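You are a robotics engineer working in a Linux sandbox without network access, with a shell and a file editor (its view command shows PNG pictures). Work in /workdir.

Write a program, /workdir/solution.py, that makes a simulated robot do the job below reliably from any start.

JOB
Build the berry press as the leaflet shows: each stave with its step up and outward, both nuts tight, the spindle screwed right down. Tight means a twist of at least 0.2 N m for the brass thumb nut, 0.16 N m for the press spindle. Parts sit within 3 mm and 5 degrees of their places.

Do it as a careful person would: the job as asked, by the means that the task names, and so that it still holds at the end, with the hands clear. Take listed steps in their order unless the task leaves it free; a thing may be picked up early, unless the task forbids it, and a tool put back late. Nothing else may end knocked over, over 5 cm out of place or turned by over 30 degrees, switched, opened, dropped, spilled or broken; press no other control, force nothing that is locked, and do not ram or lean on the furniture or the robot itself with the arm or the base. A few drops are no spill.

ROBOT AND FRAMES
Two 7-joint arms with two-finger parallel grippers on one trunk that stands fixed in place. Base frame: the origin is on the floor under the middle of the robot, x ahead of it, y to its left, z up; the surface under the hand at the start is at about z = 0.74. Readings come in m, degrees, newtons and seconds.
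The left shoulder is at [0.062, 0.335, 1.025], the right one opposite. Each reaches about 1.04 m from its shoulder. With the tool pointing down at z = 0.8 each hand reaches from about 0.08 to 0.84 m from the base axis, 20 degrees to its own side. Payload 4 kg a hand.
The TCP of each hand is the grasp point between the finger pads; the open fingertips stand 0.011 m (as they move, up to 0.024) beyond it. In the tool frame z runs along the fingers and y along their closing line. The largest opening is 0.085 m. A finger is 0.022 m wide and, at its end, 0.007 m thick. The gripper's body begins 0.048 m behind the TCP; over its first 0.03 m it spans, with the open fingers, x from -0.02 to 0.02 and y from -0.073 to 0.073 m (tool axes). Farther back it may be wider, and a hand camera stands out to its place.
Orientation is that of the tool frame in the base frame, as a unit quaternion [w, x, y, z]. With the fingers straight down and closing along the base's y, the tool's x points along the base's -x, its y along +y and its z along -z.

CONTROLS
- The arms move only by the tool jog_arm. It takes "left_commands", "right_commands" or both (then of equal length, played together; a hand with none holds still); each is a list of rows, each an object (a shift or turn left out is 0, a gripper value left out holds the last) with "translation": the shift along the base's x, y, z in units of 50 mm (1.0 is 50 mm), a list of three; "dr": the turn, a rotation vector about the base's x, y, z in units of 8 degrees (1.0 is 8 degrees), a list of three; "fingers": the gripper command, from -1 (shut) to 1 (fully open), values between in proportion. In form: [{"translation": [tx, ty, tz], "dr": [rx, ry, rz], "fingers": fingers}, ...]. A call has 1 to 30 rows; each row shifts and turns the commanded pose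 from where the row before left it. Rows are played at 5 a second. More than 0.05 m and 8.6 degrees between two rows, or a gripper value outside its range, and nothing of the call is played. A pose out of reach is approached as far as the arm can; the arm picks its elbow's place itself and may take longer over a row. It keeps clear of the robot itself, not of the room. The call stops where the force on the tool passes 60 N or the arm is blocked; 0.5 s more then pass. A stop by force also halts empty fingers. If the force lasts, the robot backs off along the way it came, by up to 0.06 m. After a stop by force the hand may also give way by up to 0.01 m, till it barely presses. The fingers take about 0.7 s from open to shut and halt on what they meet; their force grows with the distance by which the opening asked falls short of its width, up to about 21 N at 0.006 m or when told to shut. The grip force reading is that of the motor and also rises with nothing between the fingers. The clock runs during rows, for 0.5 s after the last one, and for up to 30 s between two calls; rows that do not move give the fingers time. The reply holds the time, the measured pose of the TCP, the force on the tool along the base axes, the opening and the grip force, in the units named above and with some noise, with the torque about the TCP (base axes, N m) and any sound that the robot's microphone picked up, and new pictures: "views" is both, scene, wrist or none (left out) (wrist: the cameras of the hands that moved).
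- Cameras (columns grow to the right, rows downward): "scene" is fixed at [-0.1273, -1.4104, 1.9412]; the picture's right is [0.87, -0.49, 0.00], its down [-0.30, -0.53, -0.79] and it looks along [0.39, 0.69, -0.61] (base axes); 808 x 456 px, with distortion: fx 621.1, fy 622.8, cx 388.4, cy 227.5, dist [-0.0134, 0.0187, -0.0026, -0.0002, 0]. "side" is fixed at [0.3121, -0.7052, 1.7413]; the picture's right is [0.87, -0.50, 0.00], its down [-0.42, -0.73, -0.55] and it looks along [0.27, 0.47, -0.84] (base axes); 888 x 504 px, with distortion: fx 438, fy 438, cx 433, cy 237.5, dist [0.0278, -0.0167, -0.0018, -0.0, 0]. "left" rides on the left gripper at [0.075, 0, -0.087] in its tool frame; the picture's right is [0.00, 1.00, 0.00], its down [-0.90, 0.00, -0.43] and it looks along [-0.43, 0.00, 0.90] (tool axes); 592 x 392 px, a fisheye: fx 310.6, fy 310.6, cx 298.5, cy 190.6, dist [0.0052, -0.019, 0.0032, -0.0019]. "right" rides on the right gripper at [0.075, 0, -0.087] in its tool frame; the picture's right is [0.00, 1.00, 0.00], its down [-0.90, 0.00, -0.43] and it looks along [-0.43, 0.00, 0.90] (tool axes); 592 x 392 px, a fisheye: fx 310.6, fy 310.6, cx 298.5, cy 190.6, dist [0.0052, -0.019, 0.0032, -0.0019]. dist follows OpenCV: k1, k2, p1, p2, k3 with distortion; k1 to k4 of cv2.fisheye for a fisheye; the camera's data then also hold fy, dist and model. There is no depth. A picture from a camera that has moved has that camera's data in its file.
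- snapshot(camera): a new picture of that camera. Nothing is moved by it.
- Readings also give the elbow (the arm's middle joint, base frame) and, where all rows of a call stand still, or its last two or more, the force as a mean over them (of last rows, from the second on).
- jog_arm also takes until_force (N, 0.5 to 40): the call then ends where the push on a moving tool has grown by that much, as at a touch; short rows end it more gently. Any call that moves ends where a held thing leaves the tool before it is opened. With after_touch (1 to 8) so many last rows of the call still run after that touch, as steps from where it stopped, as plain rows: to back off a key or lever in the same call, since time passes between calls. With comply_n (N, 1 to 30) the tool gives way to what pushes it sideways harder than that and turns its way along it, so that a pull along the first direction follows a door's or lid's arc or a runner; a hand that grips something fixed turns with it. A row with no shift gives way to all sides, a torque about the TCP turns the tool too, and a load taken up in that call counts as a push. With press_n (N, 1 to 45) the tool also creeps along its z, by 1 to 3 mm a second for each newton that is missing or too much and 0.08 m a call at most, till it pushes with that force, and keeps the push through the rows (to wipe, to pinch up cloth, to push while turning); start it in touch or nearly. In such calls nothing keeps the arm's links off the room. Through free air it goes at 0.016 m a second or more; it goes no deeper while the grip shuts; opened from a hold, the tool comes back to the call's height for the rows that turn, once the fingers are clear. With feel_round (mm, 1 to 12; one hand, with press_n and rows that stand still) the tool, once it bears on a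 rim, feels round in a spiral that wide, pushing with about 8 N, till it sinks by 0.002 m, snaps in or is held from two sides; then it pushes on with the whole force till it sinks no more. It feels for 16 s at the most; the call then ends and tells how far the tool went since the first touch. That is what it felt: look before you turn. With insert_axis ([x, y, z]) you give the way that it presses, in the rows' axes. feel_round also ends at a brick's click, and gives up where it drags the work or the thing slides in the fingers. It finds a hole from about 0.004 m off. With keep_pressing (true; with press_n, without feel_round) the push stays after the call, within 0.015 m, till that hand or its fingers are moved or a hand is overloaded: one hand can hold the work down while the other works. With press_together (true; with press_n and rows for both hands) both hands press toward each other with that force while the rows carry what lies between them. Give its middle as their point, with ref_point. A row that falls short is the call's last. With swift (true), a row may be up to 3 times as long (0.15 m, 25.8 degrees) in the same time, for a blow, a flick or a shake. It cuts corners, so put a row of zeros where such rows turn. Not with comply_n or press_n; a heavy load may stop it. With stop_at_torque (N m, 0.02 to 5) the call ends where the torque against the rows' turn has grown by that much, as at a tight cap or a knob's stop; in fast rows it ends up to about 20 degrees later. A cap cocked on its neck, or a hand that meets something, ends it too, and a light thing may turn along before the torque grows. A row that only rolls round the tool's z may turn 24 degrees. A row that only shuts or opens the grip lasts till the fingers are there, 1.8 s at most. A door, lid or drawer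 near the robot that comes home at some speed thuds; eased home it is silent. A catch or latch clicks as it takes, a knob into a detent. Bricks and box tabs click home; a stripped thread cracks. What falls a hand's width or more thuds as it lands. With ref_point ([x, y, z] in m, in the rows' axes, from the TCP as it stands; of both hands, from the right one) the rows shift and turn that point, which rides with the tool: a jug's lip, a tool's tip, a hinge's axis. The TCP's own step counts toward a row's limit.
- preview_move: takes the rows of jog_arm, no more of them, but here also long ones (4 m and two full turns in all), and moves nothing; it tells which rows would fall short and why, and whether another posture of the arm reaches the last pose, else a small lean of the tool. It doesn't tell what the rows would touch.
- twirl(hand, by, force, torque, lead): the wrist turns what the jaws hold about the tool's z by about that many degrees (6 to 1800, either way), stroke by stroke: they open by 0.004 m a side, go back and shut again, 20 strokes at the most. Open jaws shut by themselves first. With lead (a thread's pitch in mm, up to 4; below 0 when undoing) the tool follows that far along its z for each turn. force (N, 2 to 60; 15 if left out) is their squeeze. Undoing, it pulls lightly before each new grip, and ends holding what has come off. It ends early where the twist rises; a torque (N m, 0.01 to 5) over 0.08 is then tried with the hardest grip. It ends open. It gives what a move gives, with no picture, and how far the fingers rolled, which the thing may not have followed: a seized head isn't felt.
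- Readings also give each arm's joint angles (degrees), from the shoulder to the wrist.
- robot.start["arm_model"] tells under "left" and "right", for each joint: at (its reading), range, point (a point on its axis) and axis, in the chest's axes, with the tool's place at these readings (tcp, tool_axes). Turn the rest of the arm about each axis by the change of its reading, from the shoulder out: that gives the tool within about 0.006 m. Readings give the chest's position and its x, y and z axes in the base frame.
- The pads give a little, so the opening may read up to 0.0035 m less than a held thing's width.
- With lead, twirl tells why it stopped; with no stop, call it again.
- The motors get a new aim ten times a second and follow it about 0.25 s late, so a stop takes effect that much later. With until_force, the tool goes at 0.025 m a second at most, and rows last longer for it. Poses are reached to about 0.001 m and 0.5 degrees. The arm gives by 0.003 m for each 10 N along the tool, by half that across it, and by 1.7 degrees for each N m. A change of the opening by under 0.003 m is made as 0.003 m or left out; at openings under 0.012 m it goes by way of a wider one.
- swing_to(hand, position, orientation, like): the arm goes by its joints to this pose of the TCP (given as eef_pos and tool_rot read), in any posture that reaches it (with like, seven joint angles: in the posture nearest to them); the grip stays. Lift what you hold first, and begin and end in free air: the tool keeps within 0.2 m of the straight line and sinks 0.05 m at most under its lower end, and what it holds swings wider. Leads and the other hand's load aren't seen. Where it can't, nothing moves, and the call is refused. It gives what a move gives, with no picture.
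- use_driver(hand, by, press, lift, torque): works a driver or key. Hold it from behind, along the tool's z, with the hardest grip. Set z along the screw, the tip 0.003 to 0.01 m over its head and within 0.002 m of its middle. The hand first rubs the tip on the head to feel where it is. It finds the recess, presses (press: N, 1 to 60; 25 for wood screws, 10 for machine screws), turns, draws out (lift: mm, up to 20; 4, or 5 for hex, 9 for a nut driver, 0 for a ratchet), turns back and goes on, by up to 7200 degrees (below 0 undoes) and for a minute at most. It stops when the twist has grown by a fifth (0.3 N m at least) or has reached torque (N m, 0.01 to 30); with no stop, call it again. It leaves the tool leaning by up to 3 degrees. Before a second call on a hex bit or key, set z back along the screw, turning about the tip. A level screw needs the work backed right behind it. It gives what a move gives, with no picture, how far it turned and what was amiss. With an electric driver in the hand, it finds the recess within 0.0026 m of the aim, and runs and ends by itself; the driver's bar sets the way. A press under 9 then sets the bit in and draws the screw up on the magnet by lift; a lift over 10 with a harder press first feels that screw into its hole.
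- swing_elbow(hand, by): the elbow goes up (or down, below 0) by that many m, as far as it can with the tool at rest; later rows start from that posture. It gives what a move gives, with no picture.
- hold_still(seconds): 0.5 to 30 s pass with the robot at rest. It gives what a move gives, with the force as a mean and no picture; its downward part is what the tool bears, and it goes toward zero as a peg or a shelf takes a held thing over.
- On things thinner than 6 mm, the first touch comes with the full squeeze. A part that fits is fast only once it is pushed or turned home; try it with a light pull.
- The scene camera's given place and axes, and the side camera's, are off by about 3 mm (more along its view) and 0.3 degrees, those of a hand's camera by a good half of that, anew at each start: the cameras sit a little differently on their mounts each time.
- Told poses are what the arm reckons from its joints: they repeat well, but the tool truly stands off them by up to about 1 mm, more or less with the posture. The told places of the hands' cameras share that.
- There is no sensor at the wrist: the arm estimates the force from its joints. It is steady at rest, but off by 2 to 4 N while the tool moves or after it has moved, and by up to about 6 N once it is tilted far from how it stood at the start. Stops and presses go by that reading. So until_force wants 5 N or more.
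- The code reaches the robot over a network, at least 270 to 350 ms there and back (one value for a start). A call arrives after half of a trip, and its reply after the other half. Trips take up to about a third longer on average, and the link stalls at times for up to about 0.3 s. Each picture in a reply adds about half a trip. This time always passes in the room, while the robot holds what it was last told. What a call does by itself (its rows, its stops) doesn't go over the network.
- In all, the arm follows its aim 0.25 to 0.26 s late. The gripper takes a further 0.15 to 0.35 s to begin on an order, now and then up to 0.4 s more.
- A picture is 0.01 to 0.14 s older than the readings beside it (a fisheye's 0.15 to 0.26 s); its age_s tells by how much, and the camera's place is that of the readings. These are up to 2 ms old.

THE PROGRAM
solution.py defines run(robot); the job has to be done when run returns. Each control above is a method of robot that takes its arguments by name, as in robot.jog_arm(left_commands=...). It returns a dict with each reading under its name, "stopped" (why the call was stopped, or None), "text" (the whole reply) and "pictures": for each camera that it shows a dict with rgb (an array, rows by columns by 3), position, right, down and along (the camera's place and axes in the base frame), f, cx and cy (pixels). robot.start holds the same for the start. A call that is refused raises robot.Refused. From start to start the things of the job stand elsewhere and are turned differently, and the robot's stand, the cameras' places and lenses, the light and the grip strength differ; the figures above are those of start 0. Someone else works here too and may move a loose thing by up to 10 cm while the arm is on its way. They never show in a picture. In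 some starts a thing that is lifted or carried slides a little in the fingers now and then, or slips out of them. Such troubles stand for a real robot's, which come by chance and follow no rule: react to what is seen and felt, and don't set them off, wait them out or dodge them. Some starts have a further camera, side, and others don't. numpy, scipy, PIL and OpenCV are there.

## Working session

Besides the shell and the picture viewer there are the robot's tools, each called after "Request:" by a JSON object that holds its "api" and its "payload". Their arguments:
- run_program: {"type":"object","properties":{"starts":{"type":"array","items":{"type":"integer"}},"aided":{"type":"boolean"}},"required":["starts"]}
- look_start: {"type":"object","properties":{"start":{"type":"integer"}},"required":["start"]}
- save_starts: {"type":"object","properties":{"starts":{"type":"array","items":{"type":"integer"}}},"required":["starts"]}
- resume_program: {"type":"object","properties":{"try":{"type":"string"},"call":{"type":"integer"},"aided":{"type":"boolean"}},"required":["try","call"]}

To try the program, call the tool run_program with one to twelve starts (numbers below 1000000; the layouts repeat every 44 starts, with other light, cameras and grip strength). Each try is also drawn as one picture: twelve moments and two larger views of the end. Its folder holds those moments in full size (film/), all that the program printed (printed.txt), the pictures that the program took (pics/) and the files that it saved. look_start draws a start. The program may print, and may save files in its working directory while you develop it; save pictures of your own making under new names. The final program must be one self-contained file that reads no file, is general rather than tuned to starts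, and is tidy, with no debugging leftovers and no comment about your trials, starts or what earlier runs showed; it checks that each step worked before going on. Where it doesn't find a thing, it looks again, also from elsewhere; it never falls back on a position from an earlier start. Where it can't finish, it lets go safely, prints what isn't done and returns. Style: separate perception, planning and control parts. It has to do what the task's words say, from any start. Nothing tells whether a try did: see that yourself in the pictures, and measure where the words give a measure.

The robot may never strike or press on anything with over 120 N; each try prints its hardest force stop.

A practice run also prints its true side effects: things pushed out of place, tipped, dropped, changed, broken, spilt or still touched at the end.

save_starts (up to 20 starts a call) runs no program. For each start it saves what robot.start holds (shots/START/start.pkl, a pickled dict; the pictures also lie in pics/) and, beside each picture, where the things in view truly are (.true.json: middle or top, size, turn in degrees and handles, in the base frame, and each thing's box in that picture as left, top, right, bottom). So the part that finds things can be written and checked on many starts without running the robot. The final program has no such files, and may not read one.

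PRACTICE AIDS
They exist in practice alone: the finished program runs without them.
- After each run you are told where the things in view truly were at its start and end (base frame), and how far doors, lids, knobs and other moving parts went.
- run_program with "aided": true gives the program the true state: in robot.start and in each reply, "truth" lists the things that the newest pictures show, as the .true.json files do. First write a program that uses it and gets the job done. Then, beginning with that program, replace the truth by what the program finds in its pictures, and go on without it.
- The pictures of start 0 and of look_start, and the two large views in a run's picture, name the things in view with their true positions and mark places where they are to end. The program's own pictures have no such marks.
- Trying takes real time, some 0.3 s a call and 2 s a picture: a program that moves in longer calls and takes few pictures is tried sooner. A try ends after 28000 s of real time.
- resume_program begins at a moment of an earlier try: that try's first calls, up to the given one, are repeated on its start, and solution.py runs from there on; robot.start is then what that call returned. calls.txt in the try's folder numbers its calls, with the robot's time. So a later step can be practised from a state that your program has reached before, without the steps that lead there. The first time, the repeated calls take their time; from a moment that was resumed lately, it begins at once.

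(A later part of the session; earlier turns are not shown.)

```bash
cd /workdir && cat src/e_planning.py
```

```text
# =====================================================================================
# Planning
# =====================================================================================

SHOULDER = {"left": np.array([0.06, 0.33, 1.025]), "right": np.array([0.06, -0.33, 1.025])}
UPPER_ARM, FOREARM, WRIST_TO_TCP = 0.4208, 0.3143, 0.3095
POINTING_DOWN = np.diag([1.0, -1.0, -1.0, 1.0])


def tool_pose(position, yaw, lean=(0, 0, 0)):
    """The tool pointing down with its camera toward `yaw`, then leant by a level rotation vector."""
    return frame(position) @ turned(lean) @ frame(yaw=yaw) @ POINTING_DOWN


def leaning(toward, angle):
    """The lean that makes the fingers point toward this bearing."""
    return angle * heading(toward - 90)


def lean_and_yaw(pose):
    axis = np.cross(-UP, pose[:3, 2])
    lean = unit(axis) * math.degrees(math.atan2(np.linalg.norm(axis), -pose[2, 2]))
    return lean, yaw_of(turned(-lean) @ pose)


def wrist_of(pose):
    return pose[:3, 3] - WRIST_TO_TCP * pose[:3, 2]


def azimuth(side, position):
    return bearing(position - SHOULDER[side])


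def unwound_yaw(side, pose):
    """The tool's yaw, counted so that turning between two such values never meets the wrist's end."""
    middle = azimuth(side, wrist_of(pose))
    return middle + wrap(lean_and_yaw(pose)[1] - middle)


def line_between(side, start, end, pace):
    """Poses along a straight move, each within one row's limits of the one before."""
    lean_a, lean_b = lean_and_yaw(start)[0], lean_and_yaw(end)[0]
    yaw_a, yaw_b = unwound_yaw(side, start), unwound_yaw(side, end)
    if abs(wrap(yaw_b - yaw_a)) < 15:
        yaw_b = yaw_a + wrap(yaw_b - yaw_a)
    turn = abs(yaw_b - yaw_a) + np.linalg.norm(lean_b - lean_a)
    way = end[:3, 3] - start[:3, 3]
    count = max(1, math.ceil(np.linalg.norm(way) / pace - 1e-6), math.ceil(turn / 8.0))
    return [tool_pose(start[:3, 3] + t * way, yaw_a + t * (yaw_b - yaw_a), lean_a + t * (lean_b - lean_a))
            for t in np.arange(1, count + 1) / count]


def easy_joints(side, pose):
    """Joint angles for this pose with the elbow straight up, near enough to choose a posture by."""
    span = wrist_of(pose) - SHOULDER[side]
    length = min(np.linalg.norm(span), UPPER_ARM + FOREARM - 1e-6)
    rise = math.degrees(math.atan2(span[2], math.hypot(span[0], span[1])))
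    at_shoulder = math.acos(np.clip((UPPER_ARM ** 2 + length ** 2 - FOREARM ** 2) / (2 * UPPER_ARM * length), -1, 1))
    at_elbow = math.acos(np.clip((UPPER_ARM ** 2 + FOREARM ** 2 - length ** 2) / (2 * UPPER_ARM * FOREARM), -1, 1))
    shoulder, elbow = 90 - rise - math.degrees(at_shoulder), 180 - math.degrees(at_elbow)
    rest = inverse(frame(yaw=bearing(span)) @ turned((0, shoulder + elbow, 0))) @ pose @ frame(yaw=180)
    bend = math.degrees(math.acos(np.clip(rest[2, 2], -1, 1)))
    roll = bearing(rest[:3, 2])
    if abs(roll) > 110:
        roll, bend = wrap(roll + 180), -bend
    twist = yaw_of(inverse(frame(yaw=roll) @ turned((0, bend, 0))) @ rest)
    sign = 1 if side == "left" else -1
    return [-sign * bearing(span), shoulder, 0.0, elbow, sign * roll, bend, sign * twist]


def strain(side, pose):
    """0 for an easy pose, growing toward the arm's limits; 1 or more where it is out of reach."""
    joints = easy_joints(side, pose)
    length = np.linalg.norm(wrist_of(pose) - SHOULDER[side])
    return max(0.0, (length - 0.66) / 0.062, (joints[3] - 130) / 14, (abs(joints[5]) - 98) / 15,
               (20 - joints[5]) / 15, (abs(joints[6]) - 120) / 45, (abs(joints[0]) - 70) / 50)


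def effort(side, pose):
    """How little the arm likes this pose; infinite out of reach."""
    load = strain(side, pose)
    turn = wrap(lean_and_yaw(pose)[1] - azimuth(side, wrist_of(pose)))
    return math.inf if load >= 1 else load ** 2 + 0.3 * (turn / 180) ** 2 + 0.3 * ((180 - tilt_of(pose)) / 45) ** 2


def clearance(body, pose, points):
    """The least distance of a body, given in the frame of the tool at `pose`, from the points and the table."""
    local = apply(inverse(pose), points)
    local = local[(np.abs(local[:, :2]).max(axis=1) < 0.16) & (local[:, 2] < 0.16)]
    room = body.at(pose @ body.pose).surface(0.03)[:, 2].min() - TABLE_Z
    return min(room, body.distance(local).min()) if len(local) else room


def within_reach(side, pose):
    inward = -0.01 * heading(azimuth(side, wrist_of(pose)))
    for _ in range(30):
        if np.linalg.norm(wrist_of(pose) - SHOULDER[side]) < 0.718:
            break
        pose = shifted(pose, inward)
    return pose


CRUISE = POST_HEIGHT + 0.015


def route(side, start, end, body, points, margin=0.02):
    """Corners of a way from start to end that keeps the body off the points: up, across and down.
    A long way passes over all loose things, since they may have been moved."""
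    def passable(a, b, room):
        return all(strain(side, pose) < 1.1 and clearance(body, pose, points) >= room
                   for pose in line_between(side, a, b, 0.015))

    def corner(pose, height):
        return within_reach(side, raised(pose, max(0.0, height - pose[2, 3])))

    def overhang(pose):
        return pose[2, 3] - body.at(pose @ body.pose).surface(0.03)[:, 2].min()

    lowest = min(start[2, 3], end[2, 3])
    cruising = max(lowest, (TABLE_Z + CRUISE + max(overhang(start), overhang(end))) * (gap(start, end) > 0.15))
    if cruising == lowest and clearance(body, start, points) >= margin and passable(start, end, margin):
        return [end]
    near_start, near_end = (min(0.004, clearance(body, pose, points) - 0.001) for pose in (start, end))
    for room, first in ((margin, cruising), (0.4 * margin, lowest)):
        for height in np.arange(first, 1.16, 0.02):
            a, b = corner(start, height), corner(end, height)
            if (clearance(body, a, points) >= room and clearance(body, b, points) >= room and passable(a, b, room)
                    and passable(start, a, near_start) and passable(b, end, near_end)):
                return [a, b, end]
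    raise Trouble("there is no free way for the hand")


LOOKOUTS = ((0.36, 0.5, 30), (0.68, 0.44, 25), (0.68, 0.12, 25), (0.52, 0.28, 25), (0.36, 0.15, 30))


def lookouts(side, attempt):
    """Poses from which a hand sees its half of the table; they differ from attempt to attempt."""
    sign = 1 if side == "left" else -1
    back, aside, yaw = ((0, 0, 0), (0.04, 0.08, 25), (0.02, -0.07, -25))[attempt % 3]
    return [tool_pose((x - back * (x > 0.4), sign * (y + aside), 1.07), sign * yaw, leaning(0, lean)) for x, y, lean in LOOKOUTS]


def viewpoint(point, yaw, lean, distance):
    """The tool pose whose camera has the point in sight at this distance, clear of the fingers."""
    return tool_pose(point, yaw, lean) @ frame((0.225 * distance - 0.075, 0, 0.087 - 0.974 * distance))


def choose_viewpoint(side, point, turn, distance, body, points):
    """A viewpoint with the camera turned by `turn` from the far side of the point."""
    toward = azimuth(side, point)
    poses = [(viewpoint(point, toward + turn, leaning(toward, lean), distance + more), more)
             for lean in (0, 12, 24, 36) for more in (0, 0.03, 0.06, 0.1)]
    for cost, pose in sorted(((effort(side, pose) + 4 * more, pose) for pose, more in poses), key=lambda pair: pair[0]):
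        if math.isfinite(cost) and clearance(body, pose, points) > 0.021:
            return pose
    raise Trouble(f"the {side} hand has no room to look")


def choose_side_view(side, point, across, body, points, things):
    """A viewpoint with a low, free sight of the point, as square as may be to the bearing `across`; or None."""
    options = []
    for aside, lean, turn, distance in itertools.product(range(-75, 76, 25), (35, 45, 55), (0, -60, 60, -90, 90), (0.2, 0.25)):
        toward = azimuth(side, point) + aside
        pose = viewpoint(point, toward + turn, leaning(toward, lean), distance)
        sight = unit(point - place_of(pose @ CAMERA))
        options.append((effort(side, pose) + 2 * sight[2] ** 2 + (sight @ heading(across)) ** 2 + 2 * distance, pose))
    for cost, pose in sorted(options, key=lambda option: option[0]):
        eye = place_of(pose @ CAMERA)
        if (math.isfinite(cost) and clearance(body, pose, points) > 0.04
                and all(thing.entries(eye, (point - eye)[None]).min() > 0.97 for thing in things)):
            return pose
    return None


class Grip:
    """A tool pose in a part's frame. The tool's axis runs through `centre`, leant about the closing
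    line, and the fingertips end `beyond` it. The fingers come `play` wider than the part is there."""

    def __init__(self, centre, beyond, yaw, lean, width, play):
        self.pose = backed(tool_pose(centre, yaw, leaning(yaw, lean)), fingertip(width) - beyond)
        self.width, self.opening, self.loose = width, width + play, width + min(play, 0.009)

    def off_table(self, pose):
        """This grip of a part at `pose`, drawn back till the fingertips clear the table; None if that is too far."""
        tool, side = pose @ self.pose, self.opening / 2 + 0.0075
        tips = apply(tool, [(x, y, fingertip(self.width)) for x in (-0.011, 0.011) for y in (-side, side)])
        back = max(0.0, TABLE_Z + TIP_HEIGHT - tips[:, 2].min()) / max(-tool[2, 2], 0.01)
        grip = copy.copy(self)
        grip.pose = backed(self.pose, back)
        return grip if back < 0.0125 and tool[2, 2] < -0.3 else None


TIP_HEIGHT = 0.0025
ALL_ROUND = range(0, 360, 30)
LEANS = range(-120, 121, 15)
HOOP_MIDDLE = HOOP_RADIUS - HOOP_WALL / 2


def low_grip(place, yaw, lean, width, play):
    """A grip of a flat part, with the fingertips just over the table."""
    return Grip(np.add(place, (TIP_HEIGHT + 0.011 * abs(math.sin(math.radians(lean)))) * UP), 0, yaw, lean, width, play)


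def pan_grips():
    """Grips across the pan's plate. A finger is wider than a slot, so it leans and only its corner dips in."""
    depth, grips = 0.0075, []
    for yaw, lean in itertools.product(range(18, 360, 36), (30, -30, 40, -40)):
        angle = math.radians(lean)
        ahead = math.copysign(0.011, lean) * math.cos(angle) - depth / math.tan(2 * angle)
        tips = ahead * heading(yaw) + (PAN_PLATE - depth + 0.011 * abs(math.sin(angle))) * UP
        grips.append(Grip(tips, 0, yaw, lean, 0.075, 0.006))
    return grips


def fitting_grips(kind):
    """Grips with which a part can be put into its place."""
    if kind == "pan":
        return pan_grips()
    if kind == "stave":
        return [Grip((TAB_MIDDLE, 0, STAVE_STEP + 0.003), 0, yaw, 0, 0.007, 0.012) for yaw in (-90, 90)]
    if kind == "hoop":
        return [Grip(HOOP_MIDDLE * heading(a) + 0.009 * UP, 0, a + turn, 0, HOOP_WALL, 0.012)
                for a in ALL_ROUND for turn in (-90, 90)]
    if kind == "stamp":
        return [Grip((0, 0, STAMP_HEIGHT - 0.008), 0.01, yaw, 0, 0.028, 0.014) for yaw in ALL_ROUND]
    if kind == "post":
        return [Grip((0, 0, POST_HEIGHT - 0.025), 0.01, yaw, lean, 0.03, 0.016) for yaw in ALL_ROUND for lean in (0, 20)]
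    if kind == "beam":
        return [low_grip((0, 0, 0), yaw, 0, 0.034, 0.016) for yaw in (0, 180)]
    if kind == "nut":
        return [low_grip((0, 0, 0), yaw, 0, 0.026, 0.014) for yaw in ALL_ROUND]
    return [Grip((0, 0, 0.036), 0.006, yaw, sign * lean, 0.012, 0.012)
            for yaw, sign in ((0, 1), (180, -1)) for lean in (45, 52, 60, 70)]


def moving_grips(kind):
    """Grips with which a part can be set down elsewhere. Leaning ones reach farther and stand a lying part up."""
    slight = (0, 15, -15, 30, -30, 45, -45)
    if kind == "pan":
        return pan_grips()
    if kind == "stave":
        return [Grip((0, 0, z), 0.006, yaw, lean, width, 0.012) for lean in LEANS
                for yaw, z, width in ((0, 0.07, 0.02), (180, 0.07, 0.02), (90, 0.06, 0.012), (-90, 0.06, 0.012))]
    if kind == "hoop":
        return [low_grip(HOOP_MIDDLE * heading(a), a + turn, lean, HOOP_WALL, 0.012)
                for a in ALL_ROUND for turn in (-90, 90) for lean in slight]
    if kind == "stamp":
        return [Grip((0, 0, 0.065), 0.01, yaw, lean, 0.028, 0.016) for yaw in ALL_ROUND for lean in LEANS]
    if kind == "post":
        return [Grip((0, 0, 0.09), 0.01, yaw, lean, 0.03, 0.016) for yaw in ALL_ROUND for lean in LEANS]
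    if kind == "beam":
        return [low_grip((x, 0, 0), yaw, lean, 0.034, play) for x in (0, -0.025, 0.025) for yaw in (0, 180)
                for lean in slight[:5] for play in (0.016, 0.008)]
    if kind == "nut":
        return [low_grip((0, 0, 0), yaw, lean, 0.026, 0.014) for yaw in ALL_ROUND for lean in slight[:5]]
    return [Grip((0, 0, z), 0.006, yaw, lean, 0.012, play) for z in (0.046, 0.035, 0.022) for yaw in (0, 180)
            for lean in LEANS for play in (0.012, 0.006) if abs(lean) > 50 or z < 0.04]


def has_room(pose, opening, points, room=0.003):
    """Whether the hand can stand at this pose and come to it along its axis."""
    hand = gripper(np.eye(4), opening)
    return all(clearance(hand, backed(pose, by), points) >= (room if by else 0.5 * room) for by in (0, 0.02, 0.05))


def choose_goal(side, grip, goals, rise, points, extras=0.0, turn=0.0):
    """The index of the easiest goal for a part in this grip, and its cost. The part comes down
    by `rise` and is then turned by `turn` about its axis."""
    costs = np.array([max(effort(side, pose @ grip.pose) for pose in (raised(goal, rise), goal, goal @ frame(yaw=turn)))
                      for goal in goals])
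    costs += extras
    for index in np.argsort(costs):
        pose = goals[index] @ grip.pose
        if math.isfinite(costs[index]) and all(has_room(raised(pose, by), grip.loose, points) for by in (0, 0.04, 0.09)):
            return index, costs[index]
    return None, math.inf


def choose_grip(thing, grips, points, follow_up, sides=tuple(SHOULDER)):
    """The hand and grip that take the thing most easily. `follow_up(side, grip)` is the cost of what comes after."""
    options = []
    for side, grip in itertools.product(sides, filter(None, (grip.off_table(thing.pose) for grip in grips))):
        pose = thing.pose @ grip.pose
        options.append((max(effort(side, pose), effort(side, raised(pose, 0.03))), side, grip))
    best, weighed = (math.inf, None, None), 0
    for cost, side, grip in sorted(options, key=lambda option: option[0]):
        if cost >= best[0] or weighed >= 24:
            break
        pose = thing.pose @ grip.pose
        if has_room(pose, grip.opening, points):
            cramped = max(0.0, 0.012 - gripper(pose, grip.opening).distance(points).min()) / 0.03
            total = cost + cramped + 20 * max(0.0, 0.012 - grip.opening + grip.width) + follow_up(side, grip)
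            weighed += math.isfinite(total)
            if total < best[0]:
                best = (total, side, grip)
    return best[1:]


def free_spots(side, thing, upright, points, table, count=4):
    """Handy poses on the bare table for a thing, and what each costs. It ends upright or lies as it
    does now: the spindle across the arm's way, other parts with their foot away from the shoulder."""
    places = CELLS[::7, ::7].reshape(-1, 2)
    reach = np.linalg.norm(places - SHOULDER[side][:2], axis=1)
    places, reach = (values[(reach > 0.3) & (reach < 0.62)] for values in (places, reach))
    rest = np.eye(4) if upright else frame(yaw=-bearing(-thing.pose[:3, 2])) @ shifted(thing.pose, -place_of(thing.pose) * (1, 1, 0) - TABLE_Z * UP)
    tree, yaws, costs = cKDTree(points[:, :2]), np.array(ALL_ROUND), []
    for yaw in yaws:
        footprint = places[:, None] + np.unique(thing.at(frame(yaw=yaw) @ rest).surface(0.02)[:, :2].round(3), axis=0)
        room = tree.query(footprint, distance_upper_bound=0.08)[0].min(axis=1)
        cost = (10 * np.maximum(0, 0.07 - room) + 3 * np.maximum(0, reach - 0.52)
                + 0.7 * np.linalg.norm(places - thing.pose[:2, 3], axis=1))
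        away = np.degrees(np.arctan2(*(places - SHOULDER[side][:2]).T[::-1]))
        askew = np.abs(np.abs(wrap(yaw - away)) - 90 * (thing.kind == "spindle"))
        fits = (room > 0.02) & (inset(table, footprint).min(axis=1) > 0.025) & (upright | (askew < 35))
        costs.append(np.where(fits, cost, np.inf))
    costs, spots, extras = np.array(costs), [], []
    for _ in range(count):
        index = costs.min(axis=0).argmin()
        for yaw, cost in zip(yaws, costs[:, index]):
            if math.isfinite(cost):
                spots.append(frame((*places[index], TABLE_Z), yaw) @ rest)
                extras.append(cost)
        costs[:, np.linalg.norm(places - places[index], axis=1) < 0.07] = np.inf
    return spots, np.array(extras)


def plan_move(thing, points, kept_clear, table):
    """Hand, grip and goal for setting a part down in a handier place, upright if that can be done."""
    lying = tilt_of(thing.pose) > 45
    for upright in [True] * (thing.kind != "spindle") + [False] * lying:
        spots = {side: free_spots(side, thing, upright, np.vstack([points, kept_clear]), table) for side in SHOULDER}

        def placing(side, grip):
            return choose_goal(side, grip, spots[side][0], 0.04, points, spots[side][1])

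        side, grip = choose_grip(thing, moving_grips(thing.kind), points, lambda s, g: placing(s, g)[1])
        if side is not None:
            return side, grip, spots[side][0][placing(side, grip)[0]]
    raise Trouble(f"no hand can move the {thing.kind}")


def plan_put_away(side, load, grip, points, table):
    """A goal on the table for a part that is in the hand."""
    thing = load.at(frame((*(SHOULDER[side][:2] + (0.42, 0)), TABLE_Z)) @ REST_POSES[load.kind][0])
    spots, costs = free_spots(side, thing, load.kind != "spindle", points, table)
    index = choose_goal(side, grip, spots, 0.04, points, costs)[0]
    if index is None:
        raise Trouble(f"there is no room to put the {load.kind} down")
    return spots[index]


CARRY_HEIGHT = 0.045


def in_the_way(scene, site):
    """The things that the base would meet on its way to a site, or that would stand too close to it there."""
    base = scene["base"]
    board = Thing("base", base.pose, [Box((-0.08, 0.08), (-0.125, 0.125), (-0.1, 0.3))])
    names = []
    for name, thing in scene.things.items():
        if name == "base" or name in scene.fitted or gap(thing.pose, site) > 0.6:
            continue
        points = thing.surface(0.02)
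        tall = points[:, 2].max() > TABLE_Z + CARRY_HEIGHT - 0.012
        start = board.distance(points).min()
        passing = min(board.at(blend(base.pose, site, share)).distance(points).min() for share in (0.1, 0.2, 0.35, 0.5, 0.7, 0.85))
        if board.at(site).distance(points).min() < (0.035 if tall else 0.025) or (tall and passing < min(0.015, start - 0.002)):
            names.append(name)
    return names


def choose_site(scene):
    """Where the base is to stand so that both hands can work on it, and what has to make way for that."""
    base, options = scene["base"], []
    corners = [(x, y, 0) for x in (-0.08, 0.08) for y in (-0.125, 0.125)]
    sites = [frame((x, y, TABLE_Z), yaw_of(base.pose) + turn) for x in np.arange(0.42, 0.58, 0.01)
             for y in np.arange(-0.1, 0.101, 0.02) for turn in (0, -15, 15, -30, 30, -50, 50, -70, 70)]
    for site in [base.pose, *sites]:
        stretch = max(gap(site @ rod, frame(shoulder)) for rod in RODS for shoulder in SHOULDER.values())
        if stretch < 0.665 and inset(scene.table, apply(site, corners)).min() > 0.008:
            turn = abs(wrap(yaw_of(site) - yaw_of(base.pose)))
            options.append(((max(0.0, stretch - 0.595) / 0.035) ** 2 + 2 * gap(site, base.pose) + (turn / 60) ** 2
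                            + 0.3 * (site is not base.pose), site))
    best = (math.inf, None, None)
    for cost, site in sorted(options, key=lambda option: option[0]):
        if cost >= best[0]:
            break
        names = [] if site is base.pose else in_the_way(scene, site)
        total = cost + sum({"pan": 1.0, "block": math.inf, "rack": math.inf, "leaflet": math.inf}.get(name, 0.3) for name in names)
        if total < best[0]:
            best = (total, site, names)
    if best[1] is None:
        raise Trouble("there is no place for the base within reach")
    return best[1:]


def plan_carry(base, site, points):
    """For each hand, a grip on one of the base's rods that serves all the way to the site."""
    stations = [base.pose, raised(base.pose, CARRY_HEIGHT), raised(blend(base.pose, site, 0.5), CARRY_HEIGHT),
                raised(site, CARRY_HEIGHT)]

    def choices(side, rod):
        grips = [Grip(apply(rod, (0, 0, ROD_TOP - 0.02)), 0.025, yaw, lean, 0.008, 0.024)
                 for yaw in ALL_ROUND for lean in (0, 15, -15, 30, -30)]
        costs = [max(effort(side, pose @ grip.pose) for pose in stations) for grip in grips]
        return [(costs[k], grips[k]) for k in np.argsort(costs)[:16] if math.isfinite(costs[k])
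                and all(has_room(pose @ grips[k].pose, grips[k].opening, points, 0.012) for pose in (base.pose, site))]

    pairs = [(a[0] + b[0], a[1], b[1]) for rods in (RODS, RODS[::-1])
             for a, b in itertools.product(choices("left", rods[0]), choices("right", rods[1]))]
    for _, left, right in sorted(pairs, key=lambda pair: pair[0]):
        if all(gripper(backed(left.pose, by), left.opening).distance(
                gripper(backed(right.pose, by), right.opening).surface(0.015)).min() > 0.05 for by in (0, 0.06)):
            return {"left": left, "right": right}
    raise Trouble("the hands cannot carry the base")
```

```bash
cd /workdir && cat src/a_geometry.py; cat dev/h/full.py dev/h/common.py dev/dbg.py dev/vu.py dev/ed.py lg dev/rep.sh
```

```text
"""Builds the berry press shown on the leaflet.

The file has five parts: geometry (frames, solids, the parts' shapes), perception,
planning, control, and the job's steps. Lengths are in m, angles in degrees, and
poses are 4 x 4 matrices in the base frame.
"""
import contextlib
import copy
import functools
import itertools
import math

import cv2
import numpy as np
from scipy.optimize import least_squares
from scipy.spatial import cKDTree
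from scipy.spatial.transform import Rotation

# =====================================================================================
# Geometry
# =====================================================================================

UP = np.array([0.0, 0.0, 1.0])


class Trouble(Exception):
    """A step did not work out."""


def frame(position=(0, 0, 0), yaw=0.0):
    c, s = math.cos(math.radians(yaw)), math.sin(math.radians(yaw))
    x, y, z = position
    return np.array([[c, -s, 0, x], [s, c, 0, y], [0, 0, 1, z], [0, 0, 0, 1.0]])


def turned(rotation_vector):
    pose = np.eye(4)
    pose[:3, :3] = cv2.Rodrigues(np.radians(np.array(rotation_vector, float)))[0]
    return pose


def shifted(pose, by):
    return frame(by) @ pose


def raised(pose, by):
    return shifted(pose, (0, 0, by))


def inverse(pose):
    back = np.eye(4)
    back[:3, :3] = pose[:3, :3].T
    back[:3, 3] = -pose[:3, :3].T @ pose[:3, 3]
    return back


def apply(pose, points):
    return np.asarray(points, float) @ pose[:3, :3].T + pose[:3, 3]


def backed(pose, by):
    """The tool drawn back along its own axis."""
    return pose @ frame((0, 0, -by))


def place_of(pose):
    return pose[:3, 3].copy()


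def yaw_of(pose):
    return math.degrees(math.atan2(pose[1, 0], pose[0, 0]))


def tilt_of(pose):
    return math.degrees(math.acos(np.clip(pose[2, 2], -1, 1)))


def rotation_between(start, end):
    return Rotation.from_matrix(end[:3, :3] @ start[:3, :3].T).as_rotvec(degrees=True)


def gap(a, b):
    """Level distance between two poses."""
    return math.hypot(a[0, 3] - b[0, 3], a[1, 3] - b[1, 3])


def wrap(angle, period=360.0):
    return (angle + period / 2) % period - period / 2


def heading(yaw):
    return np.array([math.cos(math.radians(yaw)), math.sin(math.radians(yaw)), 0.0])


def bearing(vector):
    return math.degrees(math.atan2(vector[1], vector[0]))


def unit(vectors):
    return vectors / np.maximum(np.linalg.norm(vectors, axis=-1, keepdims=True), 1e-12)


def ring(radius, z, count, first=0.0):
    angles = np.radians(first) + np.arange(count) * 2 * np.pi / count
    return np.stack([radius * np.cos(angles), radius * np.sin(angles), np.full(count, z)], axis=1)


def steps(low, high, spacing):
    return np.linspace(low, high, max(2, int(math.ceil((high - low) / spacing)) + 1))


def ramp(values, low, high):
    return np.clip((values - low) / (high - low), 0, 1)


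def inset(corners, points):
    """How far inside a convex polygon the points lie, seen from above."""
    middle, depths = corners.mean(axis=0), []
    for a, b in zip(corners, np.roll(corners, 1, axis=0)):
        normal = unit(np.array([a[1] - b[1], b[0] - a[0]]))
        depths.append((points[..., :2] - a) @ normal * np.sign((middle - a) @ normal))
    return np.min(depths, axis=0)


def blend(start, end, share):
    """A pose on the way between two upright ones."""
    return frame(place_of(start) + share * (place_of(end) - place_of(start)),
                 yaw_of(start) + share * wrap(yaw_of(end) - yaw_of(start)))


def _slab(origin, direction, half):
    direction = np.where(np.abs(direction) < 1e-12, 1e-12, direction)
    a, b = (-half - origin) / direction, (half - origin) / direction
    return np.minimum(a, b), np.maximum(a, b)


def _barrel(origin, direction, radius):
    a = np.maximum(direction[:, 0] ** 2 + direction[:, 1] ** 2, 1e-18)
    b = direction[:, :2] @ origin[:2]
    root = np.sqrt(np.maximum(b * b - a * (origin[:2] @ origin[:2] - radius ** 2), 0))
    return (-b - root) / a, (-b + root) / a


class Box:
    """A cuboid between bounds along the axes of `pose`, which is given in its part's frame."""

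    def __init__(self, xs, ys, zs, paint=None, pose=np.eye(4)):
        bounds = np.array([xs, ys, zs], float)
        self.half = np.abs(bounds[:, 1] - bounds[:, 0]) / 2
        self.pose = pose @ frame(bounds.mean(axis=1))
        self.paint = paint

    def distance(self, points):
        over = np.abs(points) - self.half
        return np.linalg.norm(np.maximum(over, 0), axis=-1) + np.minimum(over.max(axis=-1), 0)

    def entry(self, origin, directions):
        """Multiples of `directions` at which rays enter; inf where they miss."""
        near, far = _slab(origin, directions, self.half)
        near, far = near.max(axis=1), far.min(axis=1)
        return np.where((near < far) & (far > 0), near, np.inf)

    @functools.lru_cache(maxsize=2000)
    def surface(self, spacing):
        axes = [steps(-h, h, spacing) for h in self.half]
        points = np.stack(np.meshgrid(*axes), axis=-1).reshape(-1, 3)
        return points[(np.abs(points) >= self.half - 1e-9).any(axis=1)]

    def outline(self, eye, spacing):
        """Points on the silhouette, its direction there, and the way into the solid."""
        rows = []
        axes = np.eye(3)
        for face, side in itertools.permutations(range(3), 2):
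            along = 3 - face - side
            for sign in (-1, 1):
                if abs(eye[face]) <= self.half[face] or sign * eye[side] > self.half[side]:
                    continue
                corner = axes[face] * self.half[face] * np.sign(eye[face]) + axes[side] * self.half[side] * sign
                reach = self.half[along] - min(0.0015, 0.4 * self.half[along])
                rows += [(corner + axes[along] * t, axes[along], -sign * axes[side])
                         for t in steps(-reach, reach, spacing)]
        return np.array(rows).reshape(-1, 3, 3)


class Tube:
    """A cylinder along the z of `pose`, hollow if it has a bore (a radius)."""

    def __init__(self, radius, zs, paint=None, bore=0.0, pose=np.eye(4)):
        self.radius, self.bore, self.paint = radius, bore, paint
        self.half = np.array([radius, radius, abs(zs[1] - zs[0]) / 2])
        self.pose = pose @ frame((0, 0, (zs[0] + zs[1]) / 2))

    def distance(self, points):
        r = np.hypot(points[..., 0], points[..., 1])
        across = np.maximum(r - self.radius, self.bore - r) if self.bore else r - self.radius
        over = np.abs(points[..., 2]) - self.half[2]
        return np.hypot(np.maximum(across, 0), np.maximum(over, 0)) + np.minimum(np.maximum(across, over), 0)

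    def entry(self, origin, directions):
        near, far = _slab(origin[2], directions[:, 2], self.half[2])
        a, b = _barrel(origin, directions, self.radius)
        near, far = np.maximum(near, a), np.minimum(far, b)
        if self.bore:
            a, b = _barrel(origin, directions, self.bore)
            near = np.where((a < near) & (near < b), b, near)
        return np.where((near < far) & (far > 0), near, np.inf)

    @functools.lru_cache(maxsize=2000)
    def surface(self, spacing):
        radii = steps(self.bore, self.radius, spacing)
        heights = steps(-self.half[2], self.half[2], spacing)
        circles = {(r, z) for r in radii for z in (heights[0], heights[-1])} | {(self.radius, z) for z in heights}
        return np.vstack([ring(r, z, max(1 if r == 0 else 6, int(2 * np.pi * r / spacing)))
                          for r, z in sorted(circles)])

    def outline(self, eye, spacing):
        rows = []
        level = math.hypot(eye[0], eye[1])
        for z in (-self.half[2], self.half[2]):
            cap_seen = eye[2] * np.sign(z) > self.half[2]
            for radius, sense in ((self.radius, 1), (self.bore, -1)):
                if radius == 0 or (sense < 0 and not cap_seen):
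                    continue
                for out in ring(1.0, 0.0, max(16, int(2 * np.pi * radius / spacing))):
                    wall_seen = sense * (out @ eye - radius) > 0
                    point, tangent = radius * out + z * UP, np.array([-out[1], out[0], 0.0])
                    if cap_seen and (not wall_seen or (sense < 0 and self.bore < 0.01)):
                        rows.append((point, tangent, -sense * out))
                    elif wall_seen and not cap_seen:
                        rows.append((point, tangent, -np.sign(z) * UP))
        if level > self.radius:
            spread = math.degrees(math.acos(self.radius / level))
            for out in (heading(bearing(eye) + spread), heading(bearing(eye) - spread)):
                rows += [(self.radius * out + z * UP, UP, -out)
                         for z in 0.85 * steps(-self.half[2], self.half[2], spacing)]
        return np.array(rows).reshape(-1, 3, 3)


class Thing:
    """Solids at a pose."""

    def __init__(self, kind, pose, solids=None):
        self.kind, self.pose = kind, pose
        self.solids = SHAPES[kind] if solids is None else solids

    def at(self, pose):
        return Thing(self.kind, pose, self.solids)

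    def distance(self, points):
        return np.min([s.distance(apply(inverse(self.pose @ s.pose), points)) for s in self.solids], axis=0)

    def entries(self, eye, directions):
        """One row for each solid: where the rays from `eye` enter it."""
        rows = []
        for solid in self.solids:
            back = inverse(self.pose @ solid.pose)
            rows.append(solid.entry(apply(back, eye), directions @ back[:3, :3].T))
        return np.array(rows)

    def surface(self, spacing=0.008):
        return np.vstack([apply(self.pose @ s.pose, s.surface(spacing)) for s in self.solids])


def joined(main, *more):
    """Several things as one, at the pose of the first."""
    solids = list(main.solids)
    for thing in more:
        for solid in map(copy.copy, thing.solids):
            solid.pose = inverse(main.pose) @ thing.pose @ solid.pose
            solids.append(solid)
    return Thing(main.kind, main.pose, solids)
import traceback
RESUME=None; LAST=99
fit_pose=_fit
def _wrap(name):
    f=globals()[name]
    def g(thing,views,*a,**k):
        r=f(thing,views,*a,**k); log(name,thing.kind,len(views),dps(thing.pose,r.pose),'%.2f'%r.support,r.count,'<'+sys._getframe(1).f_code.co_name); return r
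    globals()[name]=g
import sys
for _n_ in ('locate','locate_held','locate_on_axis'): _wrap(_n_)
_pr=presence
def presence(t,*a):
    r=_pr(t,*a); log('presence',t.kind,'%.2f'%r); return r
_cal=calibrate_mount
def calibrate_mount(*a):
    m,p=_cal(*a); log('mount',dps(np.eye(4),m),ps(p)); return m,p
_take=Worker.close_on
def close_on(self,hand,name,grip):
    log('grip',name,hand.side,ps(hand.aim),'lean%.0f'%(180-tilt_of(hand.aim))); _take(self,hand,name,grip); log('opening',hand.opening)
Worker.close_on=close_on
_tw=Hand.twirl
def twirl(self,by,*a):
    r=_tw(self,by,*a); log('twirl',round(by),r,{k:v for k,v in brief(self.link.readings).items()}); return r
Hand.twirl=twirl
_ts=Hand.twist
def twist(self):
    r=_ts(self); log('twist',r); return r
Hand.twist=twist
_up=Scene.update
def update(self,survey):
    old={n:t.pose for n,t in self.things.items()}; _up(self,survey)
    log('survey',' '.join('%s%s'%(n,ps(t.pose)) for n,t in self.things.items() if (n not in old and 'stave' not in n) or (n in old and gap(old[n],t.pose)>0.001)),'MISSING',[n for n in LOOSE if n not in self.things])
Scene.update=update
_ti=Trouble.__init__
def _init(self,*a):
    Exception.__init__(self,*a); log('TROUBLE',*a,'<',' '.join(f.name for f in traceback.extract_stack()[-6:-1]))
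Trouble.__init__=_init
_ji=Job.__init__
def _jinit(self,robot):
    _ji(self,robot); JOB[0]=self
    if RESUME: restore(self,*RESUME)
Job.__init__=_jinit
_steps=Job.steps
def _mk(job,k,title,step):
    def go():
        log('== step',k,title); step(); save(job,str(k))
    return go
def _jsteps(self):
    return [(t,_mk(self,k,t,s)) for k,(t,s) in enumerate(_steps(self)) if (not RESUME or k>int(RESUME[1])) and k<=LAST]
Job.steps=_jsteps
import time,os
def tb(link,*names):
    r=link.call('snapshot',camera='scene')
    print([(t['centre'],t['yaw'],t['tilt']) for t in r.get('truth',[]) if any(n in t['name'] for n in names)])
def view_pose(point,yaw,h,back=0.03):
    return tool_pose(np.array([point[0],point[1],h])-back*heading(yaw),yaw)
CALLS=[0]; JOB=[None]; LOG=open('log.txt','w'); T0=time.time()
def log(*a): print('[%d]'%CALLS[0],*a,file=LOG,flush=True)
def say(*a): print('[%d]'%CALLS[0],*a); log(*a)
_call=Link.call
def call(self,control,**k):
    CALLS[0]+=1
    r=_call(self,control,**k)
    if r.get('stopped') and 'as much as was asked' not in r['stopped']: log('STOP',control,r['stopped'])
    if r.get('sound') or 'sound' in r['text'] or 'heard' in r['text']: log('SOUND',[l for l in r['text'].split('\n') if 'sound' in l or 'heard' in l])
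    return r
Link.call=call
_look=Hand.look
def look(self):
    v=_look(self); j=JOB[0]; _n[0]=CALLS[0]-1
    keep(v,self.side[0],(j.scene.others()+[h.carried if h is not self else h.load.at(v.tool@h.load.pose) for h in j.hands.values() if h.load]) if j else [])
    return v
Hand.look=look
_fit=fit_pose
def fit_pose(thing,views,*a,**k):
    f=_fit(thing,views,*a,**k); log('fit',thing.kind,dps(thing.pose,f.pose),'%.2f'%f.support,f.count); return f
_touch=Hand.touch
def touch(self,way,*a,**k):
    z=self.pose[2,3]; r=_touch(self,way,*a,**k); log('touch',np.round(np.array(way)*1000,1),r,'went %.1f'%(1000*(self.pose[2,3]-z)),ps(self.carried.pose) if self.load else ps(self.pose),self.force); return r
Hand.touch=touch
def save(job,tag):
    d=dict(calls=CALLS[0],things={n:(t.kind,t.pose) for n,t in job.scene.things.items()},
           hands={s:dict(aim=h.aim,mount=h.mount,load=h.load and (h.load.kind,h.load.pose),name=h.load_name,grip=h.grip and h.grip.__dict__) for s,h in job.hands.items()},
           scene={k:v for k,v in job.scene.__dict__.items() if k!='things'},
           job={k:v for k,v in job.__dict__.items() if k not in('link','hands','scene')})
    pickle.dump(d,open('s_%s.pkl'%tag,'wb')); log('saved',tag,'clock',job.link.readings['clock'],'real %.0f'%(time.time()-T0))
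def restore(job,run,tag):
    import glob
    d=pickle.load(open('/workdir/runs/%s/s_%s.pkl'%(run,tag),'rb')); CALLS[0]=d['calls']; JOB[0]=job
    job.scene.things={n:Thing(k,p) for n,(k,p) in d['things'].items()}; job.scene.__dict__.update(d['scene']); job.__dict__.update(d['job'])
    for s,e in d['hands'].items():
        h=job.hands[s]; h.aim,h.mount,h.load_name=e['aim'],e['mount'],e['name']; h.load=e['load'] and Thing(*e['load'])
        if e['grip']: h.grip=Grip.__new__(Grip); h.grip.__dict__.update(e['grip'])
def held_fit(job,hand,free=(0.002,0.002,0.002,3,3,3),z=0.012):
    v=hand.look()
    t=hand.load.at(v.tool@hand.load.pose)
    f=fit_outline(t,[v],free,job.scene.others(),CONTRAST.get(t.kind),(8,4,3,2),v.tool@frame((0,0,z)))
    return v,f
def txt(r): say(r['text'][:r['text'].find('clock')] if 'clock' in r['text'] else r['text'], r.get('stopped'))
def brief(r): return {k:v for k,v in r.items() if k not in('text','pictures','truth') and not k.startswith(('left','right','chest'))}
def nutz(hand,base,y,guess):
    v=hand.look()
    n=Thing('nut',base.pose@frame((0,y,ROD_TOP+guess)),[Tube(0.0128,(0.001,0.0135),'brass')])
    f=fit_outline(n,[v],(0.0003,0.0003,0.006,0,0,0),(),None,(8,5,3,2)); z=f.pose[2,3]-TABLE_Z-ROD_TOP; say('nut z %.1f %.2f'%(z*1000,f.support)); return z
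def spfit(job,hands,guess,free=(0.001,0.001,0.005,2,2,8)):
    vs=[h.look() for h in hands]
    f=fit_outline(Thing('spindle',guess),vs,free,job.scene.others('spindle'),None,(10,6,4,3,2)); say('spindle',ps(f.pose),'%.2f'%f.support); return f.pose
import pickle
np.set_printoptions(suppress=True,linewidth=200)
def ps(T): return '[%.4f %.4f %.4f y%.1f t%.1f]'%(*T[:3,3],yaw_of(T),tilt_of(T))
def dps(A,B):
    D=inverse(A)@B; return str(np.round(D[:3,3]*1000,1))+str(np.round(rotation_between(np.eye(4),D),1))
def st(h,tag=''):
    print(tag,h.side[0],np.round(place_of(h.pose),4),'e',np.round((h.pose-h.aim)[:3,3]*1000,1),'F',h.force,'T',h.reading('ft_torque'),'w',h.opening,h.reading('gripper_force'),'t',h.link.readings['clock'])
_n=[0]
def keep(v,tag,things=()):
    _n[0]+=1
    pickle.dump({'rgb':v.rgb.astype(np.uint8),'focal':v.focal,'centre':v.centre,'dist':v.dist,'tool':v.tool,'opening':v.opening,'mount':v.mount,'things':[(t.kind,t.pose) for t in things]},open('v%03d_%s.pkl'%(_n[0],tag),'wb'))
    return v
def truth(link,name):
    return [t for t in link.readings.get('truth',[]) if name in t['name']]
import sys; sys.path.insert(0,'/workdir/dev'); sys.path.insert(0,'/workdir')
from core import *
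import core, glob, pickle, json, os
from mont import mont
exec(open('/workdir/dev/dbg.py').read())
def lv(f):
    d=pickle.load(open(f,'rb'))
    if 'reading' in d:
        r=d['reading']; side=min(('left','right'),key=lambda s:np.linalg.norm(np.array(r[s+'_eef_pos'])-d['position']))
        w,x,y,z=r[side+'_tool_rot']; T=frame(r[side+'_eef_pos']); T[:3,:3]=Rotation.from_quat([x,y,z,w]).as_matrix()
        return View(d,T[:3,3],r[side+'_grip_width'])
    v=View.__new__(View); v.__dict__.update(d); v.rgb=v.rgb.astype(np.float32); v._free=None
    if 'told' in d: v.tool[:3,:3]=d['told'][:3,:3]@CAMERA[:3,:3].T
    v.things=[Thing(k,p) for k,p in d['things'] if k in SHAPES]; v.name=f
    for k,val in getattr(View,'DEFAULTS',{}).items(): v.__dict__.setdefault(k,val)
    return v
def sv(s,side):
    r=pickle.load(open(f'/workdir/shots/{s}/start.pkl','rb'))
    w,x,y,z=r[side+'_tool_rot']; T=frame(r[side+'_eef_pos']); T[:3,:3]=Rotation.from_quat([x,y,z,w]).as_matrix()
    return View(r['pictures'][side],T[:3,3],r[side+'_grip_width'])
def draw(v,things=None,s=2,box=None,mask=False,others=(),g=1.0):
    things=getattr(v,'things',[]) if things is None else things
    im=(255*(v.rgb[:,:,::-1]/255)**g).astype(np.uint8)
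    im=cv2.resize(im,None,fx=s,fy=s,interpolation=cv2.INTER_CUBIC)
    if mask:
        m=cv2.resize(v.free,None,fx=s,fy=s)>0.5; e=m^cv2.erode(m.astype(np.uint8),np.ones((3,3))).astype(bool); im[e]=(255,255,0)
    for t in things:
        P,_=visible_outline(t,v,others)
        if t.kind=='pan': P=np.vstack([P,apply(t.pose,PAN_HOLES)])
        for u in (v.project(P)+0.5)*s-0.5: cv2.circle(im,(int(round(u[0]*8)),int(round(u[1]*8))),5,(255,0,255),-1,cv2.LINE_AA,3)
    if box is not None:
        if np.ndim(box[0])==1:
            c=v.project(np.array(box[0])); w=box[1]; h=box[2] if len(box)>2 else w; box=(c[0]-w,c[1]-h,c[0]+w,c[1]+h)
        x0,y0=int(box[0]*s),int(box[1]*s); W,H=int((box[2]-box[0])*s),int((box[3]-box[1])*s); B=1500
        im=cv2.copyMakeBorder(im,B,B,B,B,0)[y0+B:y0+B+H,x0+B:x0+B+W]
    return im
def show(ims,cols=3,out='v/a.png',labels=None): mont(ims,out,cols,1.0,labels)
def ortho(v,pose,half,res,z=0.0,hy=None):
    hy=half if hy is None else hy
    xs=np.arange(-half,half,res)+res/2; ys=np.arange(-hy,hy,res)+res/2
    X,Y=np.meshgrid(xs,-ys); P=apply(pose,np.stack([X,Y,np.full_like(X,z)],-1))
    u=v.project(P).astype(np.float32)
    return cv2.remap(v.rgb[:,:,::-1].astype(np.uint8),u,None,cv2.INTER_CUBIC)
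def grid(im,half,res,step=0.01,hy=None):
    im=im.copy(); hy=half if hy is None else hy
    for x in np.arange(-int(half/step),int(half/step)+1)*step:
        for y in np.arange(-int(hy/step),int(hy/step)+1)*step:
            cv2.circle(im,(int(round(((x+half)/res-0.5)*8)),int(round(((hy-y)/res-0.5)*8))),8,(255,0,255) if (x or y) else (0,0,255),-1,cv2.LINE_AA,3)
    return im
def fl(run,pat): return sorted(glob.glob(f'/workdir/runs/{run:03d}_*/v*{pat}*.pkl'))
os.chdir('/workdir')
def survey(s,run=None):
    d=sorted(glob.glob(f'/workdir/runs/{run or "03[89]"}_start{s}'))[-1]
    return [lv(f) for f in sorted(glob.glob(d+'/v*.pkl'))[:8]]
STARTS=[0,7,3,8,11,15,20,22,27,30,1,2,4,6]
def mosaic(vs,things=(),res=0.003,table=None):
    xs=np.arange(1.05,0.2,-res); ys=np.arange(0.8,-0.9,-res)
    X,Y=np.meshgrid(xs,ys,indexing='ij'); P=np.stack([X,Y,np.full_like(X,0.755)],-1)
    best=np.zeros(X.shape); im=np.zeros(X.shape+(3,))
    for v in vs:
        u=v.project(P); w=v.sample(v.free,u)/np.linalg.norm(P-v.eye,axis=-1); m=w>best; im[m]=v.sample(v.rgb,u)[m]; best[m]=w[m]
    im=np.ascontiguousarray(im[:,:,::-1].astype(np.uint8))
    px=lambda p:np.round(np.stack([(0.8-p[...,1])/res,(1.05-p[...,0])/res],-1)).astype(np.int32)
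    for t in things:
        for s in t.solids: cv2.polylines(im,[cv2.convexHull(px(apply(t.pose@s.pose,s.surface(0.005))))],True,(255,0,255),1)
        if t.kind!='stave': cv2.putText(im,t.kind[:3],tuple(int(a) for a in px(place_of(t.pose))+(6,-6)),0,0.35,(0,255,255),1)
    if table is not None: cv2.polylines(im,[px(table)],True,(0,0,255),1)
    return im
def at(run,n,s=''): return lv(glob.glob(f'/workdir/runs/{run:03d}_start{s or "*"}/v{n:03d}_*.pkl')[0])
def thing(v,kind,near=None):
    ts=[t for t in v.things if t.kind==kind]; return min(ts,key=lambda t:np.linalg.norm(place_of(t.pose)-(place_of(v.tool) if near is None else near)))
def rest(v,t): return [o for o in v.things if o is not t]
def sub(f,a,b,n=1):
    import glob
    f=glob.glob('/workdir/src/%s_*.py'%f)[0] if len(f)==1 else f
    s=open(f).read(); assert s.count(a)>=1,(f,a); assert n!=1 or s.count(a)==1,('many',f,a); open(f,'w').write(s.replace(a,b))
def cut(f,a,b,new):
    import glob
    f=glob.glob('/workdir/src/%s_*.py'%f)[0]
    s=open(f).read(); i=s.index(a); j=s.index(b,i+1) if b else len(s); open(f,'w').write(s[:i]+new+s[j:])
#!/bin/bash
# lg RUN:START from to
awk -v a=$2 -v b=$3 '{c=substr($1,2,length($1)-2)+0; if (c>=a && c<=b) print}' /workdir/runs/$(printf %03d ${1%:*})_start${1#*:}/log.txt | sed 's/< .*persist//; s/; the commanded pose is now the measured one//' | cut -c1-${W:-170}
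#!/bin/bash
for d in /workdir/runs/$(printf %03d $1)_start${2:-*}; do echo "#### $(basename $d) $(grep saved $d/log.txt | tail -1)"; grep -E "TROUBLE|STOP|SOUND|MISSING \['|Error" $d/log.txt | grep -v "twirl the twist\|torque grew" | sed 's/< .*persist//; s/; the commanded pose is now the measured one//' | cut -c1-${W:-150} | head -${N:-25}; done
```

```bash
cd /workdir && dev/rep.sh 49 2; ./lg 49:2 38 60 | head -20; echo; ./lg 49:2 575 600; echo; ./lg 49:2 650 670; echo ; ./lg 49:2 745 800 | grep -v locate_on
```

```text
#### 049_start2 [1004] saved 24 clock 2431.8 real 1103
[46] TROUBLE the beam is not seen where it was < place_base set_aside take reach_for measure
[403] TROUBLE the hoop is not seen where it was < fit_hoop obtain take reach_for measure
[440] TROUBLE the hoop is not seen where it was < fit_hoop obtain take reach_for measure
[587] STOP jog_arm stopped in row 3 (right hand): the held thing left the tool
[587] TROUBLE the right hand stopped in row 3 (right hand): the held thing left the tool < fit_beam insert obtain take move
[660] STOP jog_arm stopped in row 3 (left hand): the held thing left the tool
[660] TROUBLE the left hand stopped in row 3 (left hand): the held thing left the tool < go start_nut obtain take move
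[753] STOP jog_arm stopped in row 5 (right hand): the held thing left the tool
[753] TROUBLE the right hand stopped in row 5 (right hand): the held thing left the tool < go start_nut line_up travel move
[796] STOP jog_arm stopped in row 3 (right hand): the held thing left the tool
[796] TROUBLE the right hand stopped in row 3 (right hand): the held thing left the tool < go start_nut obtain take move
[42] locate base 2 [ 0.7 -0.   0. ][ 0.   0.  -1.1] 0.63 1106 <measure
[46] locate beam 1 [0.  0.2 0. ][ 0.   0.  -2.8] 0.07 359 <measure
[46] TROUBLE the beam is not seen where it was < place_base set_aside take reach_for measure

[576] locate base 2 [ 0.6 -1.   0. ][0.  0.  0.1] 0.82 593 <measure
[579] locate beam 1 [ 1.4 -1.   0. ][0.  0.  0.2] 0.98 373 <measure
[585] touch [  0.   0. -22.] False went -22.0 [0.4950 -0.5013 0.7658 y0.1 t180.0] [0.2 0.9 1.6]
[585] grip beam right [0.4954 -0.5010 0.7664 y0.2 t180.0] lean0
[586] opening 0.034
[587] STOP jog_arm stopped in row 3 (right hand): the held thing left the tool
[587] TROUBLE the right hand stopped in row 3 (right hand): the held thing left the tool < fit_beam insert obtain take move

[650] locate base 2 [-0.3  1.4  0. ][ 0.  0. -0.] 0.87 546 <measure
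[653] locate nut 1 [-0.1 -0.6  0. ][ 0.   0.  -2.9] 0.57 109 <measure
[658] touch [  0.   0. -22.] False went -23.2 [0.4024 -0.1383 0.7653 y-62.8 t179.7] [ 2.3  0.2 -0.8]
[658] grip nut 1 left [0.4021 -0.1384 0.7664 y-62.9 t180.0] lean0
[659] opening 0.026
[660] STOP jog_arm stopped in row 3 (left hand): the held thing left the tool
[660] TROUBLE the left hand stopped in row 3 (left hand): the held thing left the tool < go start_nut obtain take move

[749] touch [  0.   0. -22.] False went -23.0 [0.4989 -0.1741 0.7663 y29.8 t179.7] [-0.1  0.8  1.2]
[749] grip nut 2 right [0.4988 -0.1738 0.7668 y30.0 t180.0] lean0
[750] opening 0.0239
[752] locate_held nut 1 [-0.8 -0.4  0.1][ 0. -0. -0.] 0.46 61 <measure_load
[753] STOP jog_arm stopped in row 5 (right hand): the held thing left the tool
[753] TROUBLE the right hand stopped in row 5 (right hand): the held thing left the tool < go start_nut line_up travel move
[780] survey nut 2[0.5002 -0.1792 0.7400 y0.0 t0.0] MISSING []
[780] == step 21 starting nut 2
[785] locate base 2 [-0.1 -0.2  0. ][ 0.   0.  -0.1] 0.83 532 <measure
[788] locate nut 1 [0.6 0.2 0. ][ 0.   0.  -0.1] 0.59 109 <measure
[794] touch [  0.   0. -22.] False went -21.8 [0.5011 -0.1794 0.7666 y30.0 t179.9] [1.2 0.  0.9]
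[794] grip nut 2 right [0.5008 -0.1787 0.7664 y29.9 t180.0] lean0
[795] opening 0.0239
[796] STOP jog_arm stopped in row 3 (right hand): the held thing left the tool
[796] TROUBLE the right hand stopped in row 3 (right hand): the held thing left the tool < go start_nut obtain take move
```

```bash
cd /workdir && for s in 1 2 3; do echo "== $s"; grep -A1 "\] grip" runs/049_start$s/log.txt | grep -v "^--" | paste - - | awk '{printf "%s %s%s %s %s| ", $1,$3,($4~/^[0-9]/?$4:""),$NF,""}'; echo; done; sed -n '585,589p;658,662p;750,755p' runs/049_start2/calls.txt | cut -c1-250; ls runs/049_start2 | grep -v "^v\|^s_"; cat runs/049_start2/printed.txt | tail -20
```

```text
== 1
[51] beam 0.034 | [66] nut2 0.026 | [111] pan 0.0752 | [139] pan 0.0752 | [170] pan 0.0752 | [213] stave3 0.0068 | [232] stave2 0.0072 | [255] stave4 0.0072 | [275] stave1 0.0072 | [297] stave5 0.0072 | [343] stave8 0.0072 | [363] stave7 0.0068 | [398] stave9 0.0072 | [422] stave6 0.0072 | [441] stave10 0.0072 | [467] hoop 0.0044 | [492] stamp 0.0276 | [519] post1 0.03 | [545] post2 0.0281 | [577] beam 0.034 | [631] beam 0.034 | [661] nut2 0.026 | [712] nut1 0.0256 | [761] nut1 0.0256 | [813] nut1 0.0252 | [861] nut1 0.0252 | [909] nut1 0.0252 | 
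== 2
[89] beam 0.034 | [138] pan 0.0752 | [184] stave4 0.0068 | [205] stave5 0.0068 | [222] stave3 0.0068 | [247] stave2 0.0068 | [269] stave1 0.0068 | [294] stave9 0.0068 | [310] stave10 0.0068 | [330] stave8 0.0068 | [356] stave7 0.0068 | [381] stave6 0.0068 | [479] hoop 0.0044 | [505] stamp 0.0279 | [531] post2 0.0279 | [555] post1 0.0293 | [585] beam 0.034 | [628] beam 0.034 | [658] nut1 0.026 | [702] nut1 0.0256 | [749] nut2 0.0239 | [794] nut2 0.0239 | [837] nut2 0.0239 | [885] spindle 0.0116 | 
== 3
[52] beam 0.0341 | [67] stamp 0.0279 | [85] post1 0.0279 | [122] pan 0.0752 | [153] pan 0.0752 | [186] pan 0.0752 | [230] stave5 0.0068 | [250] stave4 0.0068 | [336] stave3 0.0068 | [357] stave10 0.0068 | [374] stave2 0.0068 | [405] stave9 0.0068 | [426] stave8 0.0068 | [450] stave1 0.0068 | [467] stave7 0.0068 | [487] stave6 0.02 | [504] stave6 0.0068 | [552] hoop 0.0048 | [574] stamp 0.0279 | [596] post2 0.0293 | [622] post1 0.0275 | [681] post1 0.0279 | [737] post1 0.0275 | [763] beam 0.0341 | [802] nut1 0.0255 | [816] nut1 0.0255 | [867] nut1 0.0255 | [1164] nut2 0.0255 | [1326] spindle 0.0117 | 
585 1241.7 s jog_arm
586 1243.8 s jog_arm
587 1245.4 s jog_arm
588 1246.5 s jog_arm
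589 1247.6 s jog_arm
658 1395.3 s jog_arm
659 1397.2 s jog_arm
660 1398.8 s jog_arm
661 1399.9 s jog_arm
662 1401.0 s jog_arm
750 1744.9 s jog_arm
751 1746.4 s jog_arm
752 1747.6 s jog_arm
753 1749.8 s jog_arm
754 1750.9 s jog_arm
755 1751.9 s jog_arm
calls.txt
film
film.png
log.txt
pics
printed.txt
solution.py
Trouble: the beam is not seen where it was.
Trouble: the hoop is not seen where it was.
Trouble: the hoop is not seen where it was.
Trouble: the right hand stopped in row 3 (right hand): the held thing left the tool; the commanded pose is now the measured one.
Trouble: the left hand stopped in row 3 (left hand): the held thing left the tool; the commanded pose is now the measured one.
Trouble: the right hand stopped in row 5 (right hand): the held thing left the tool; the commanded pose is now the measured one.
Trouble: the right hand stopped in row 3 (right hand): the held thing left the tool; the commanded pose is now the measured one.
The press is built.
```

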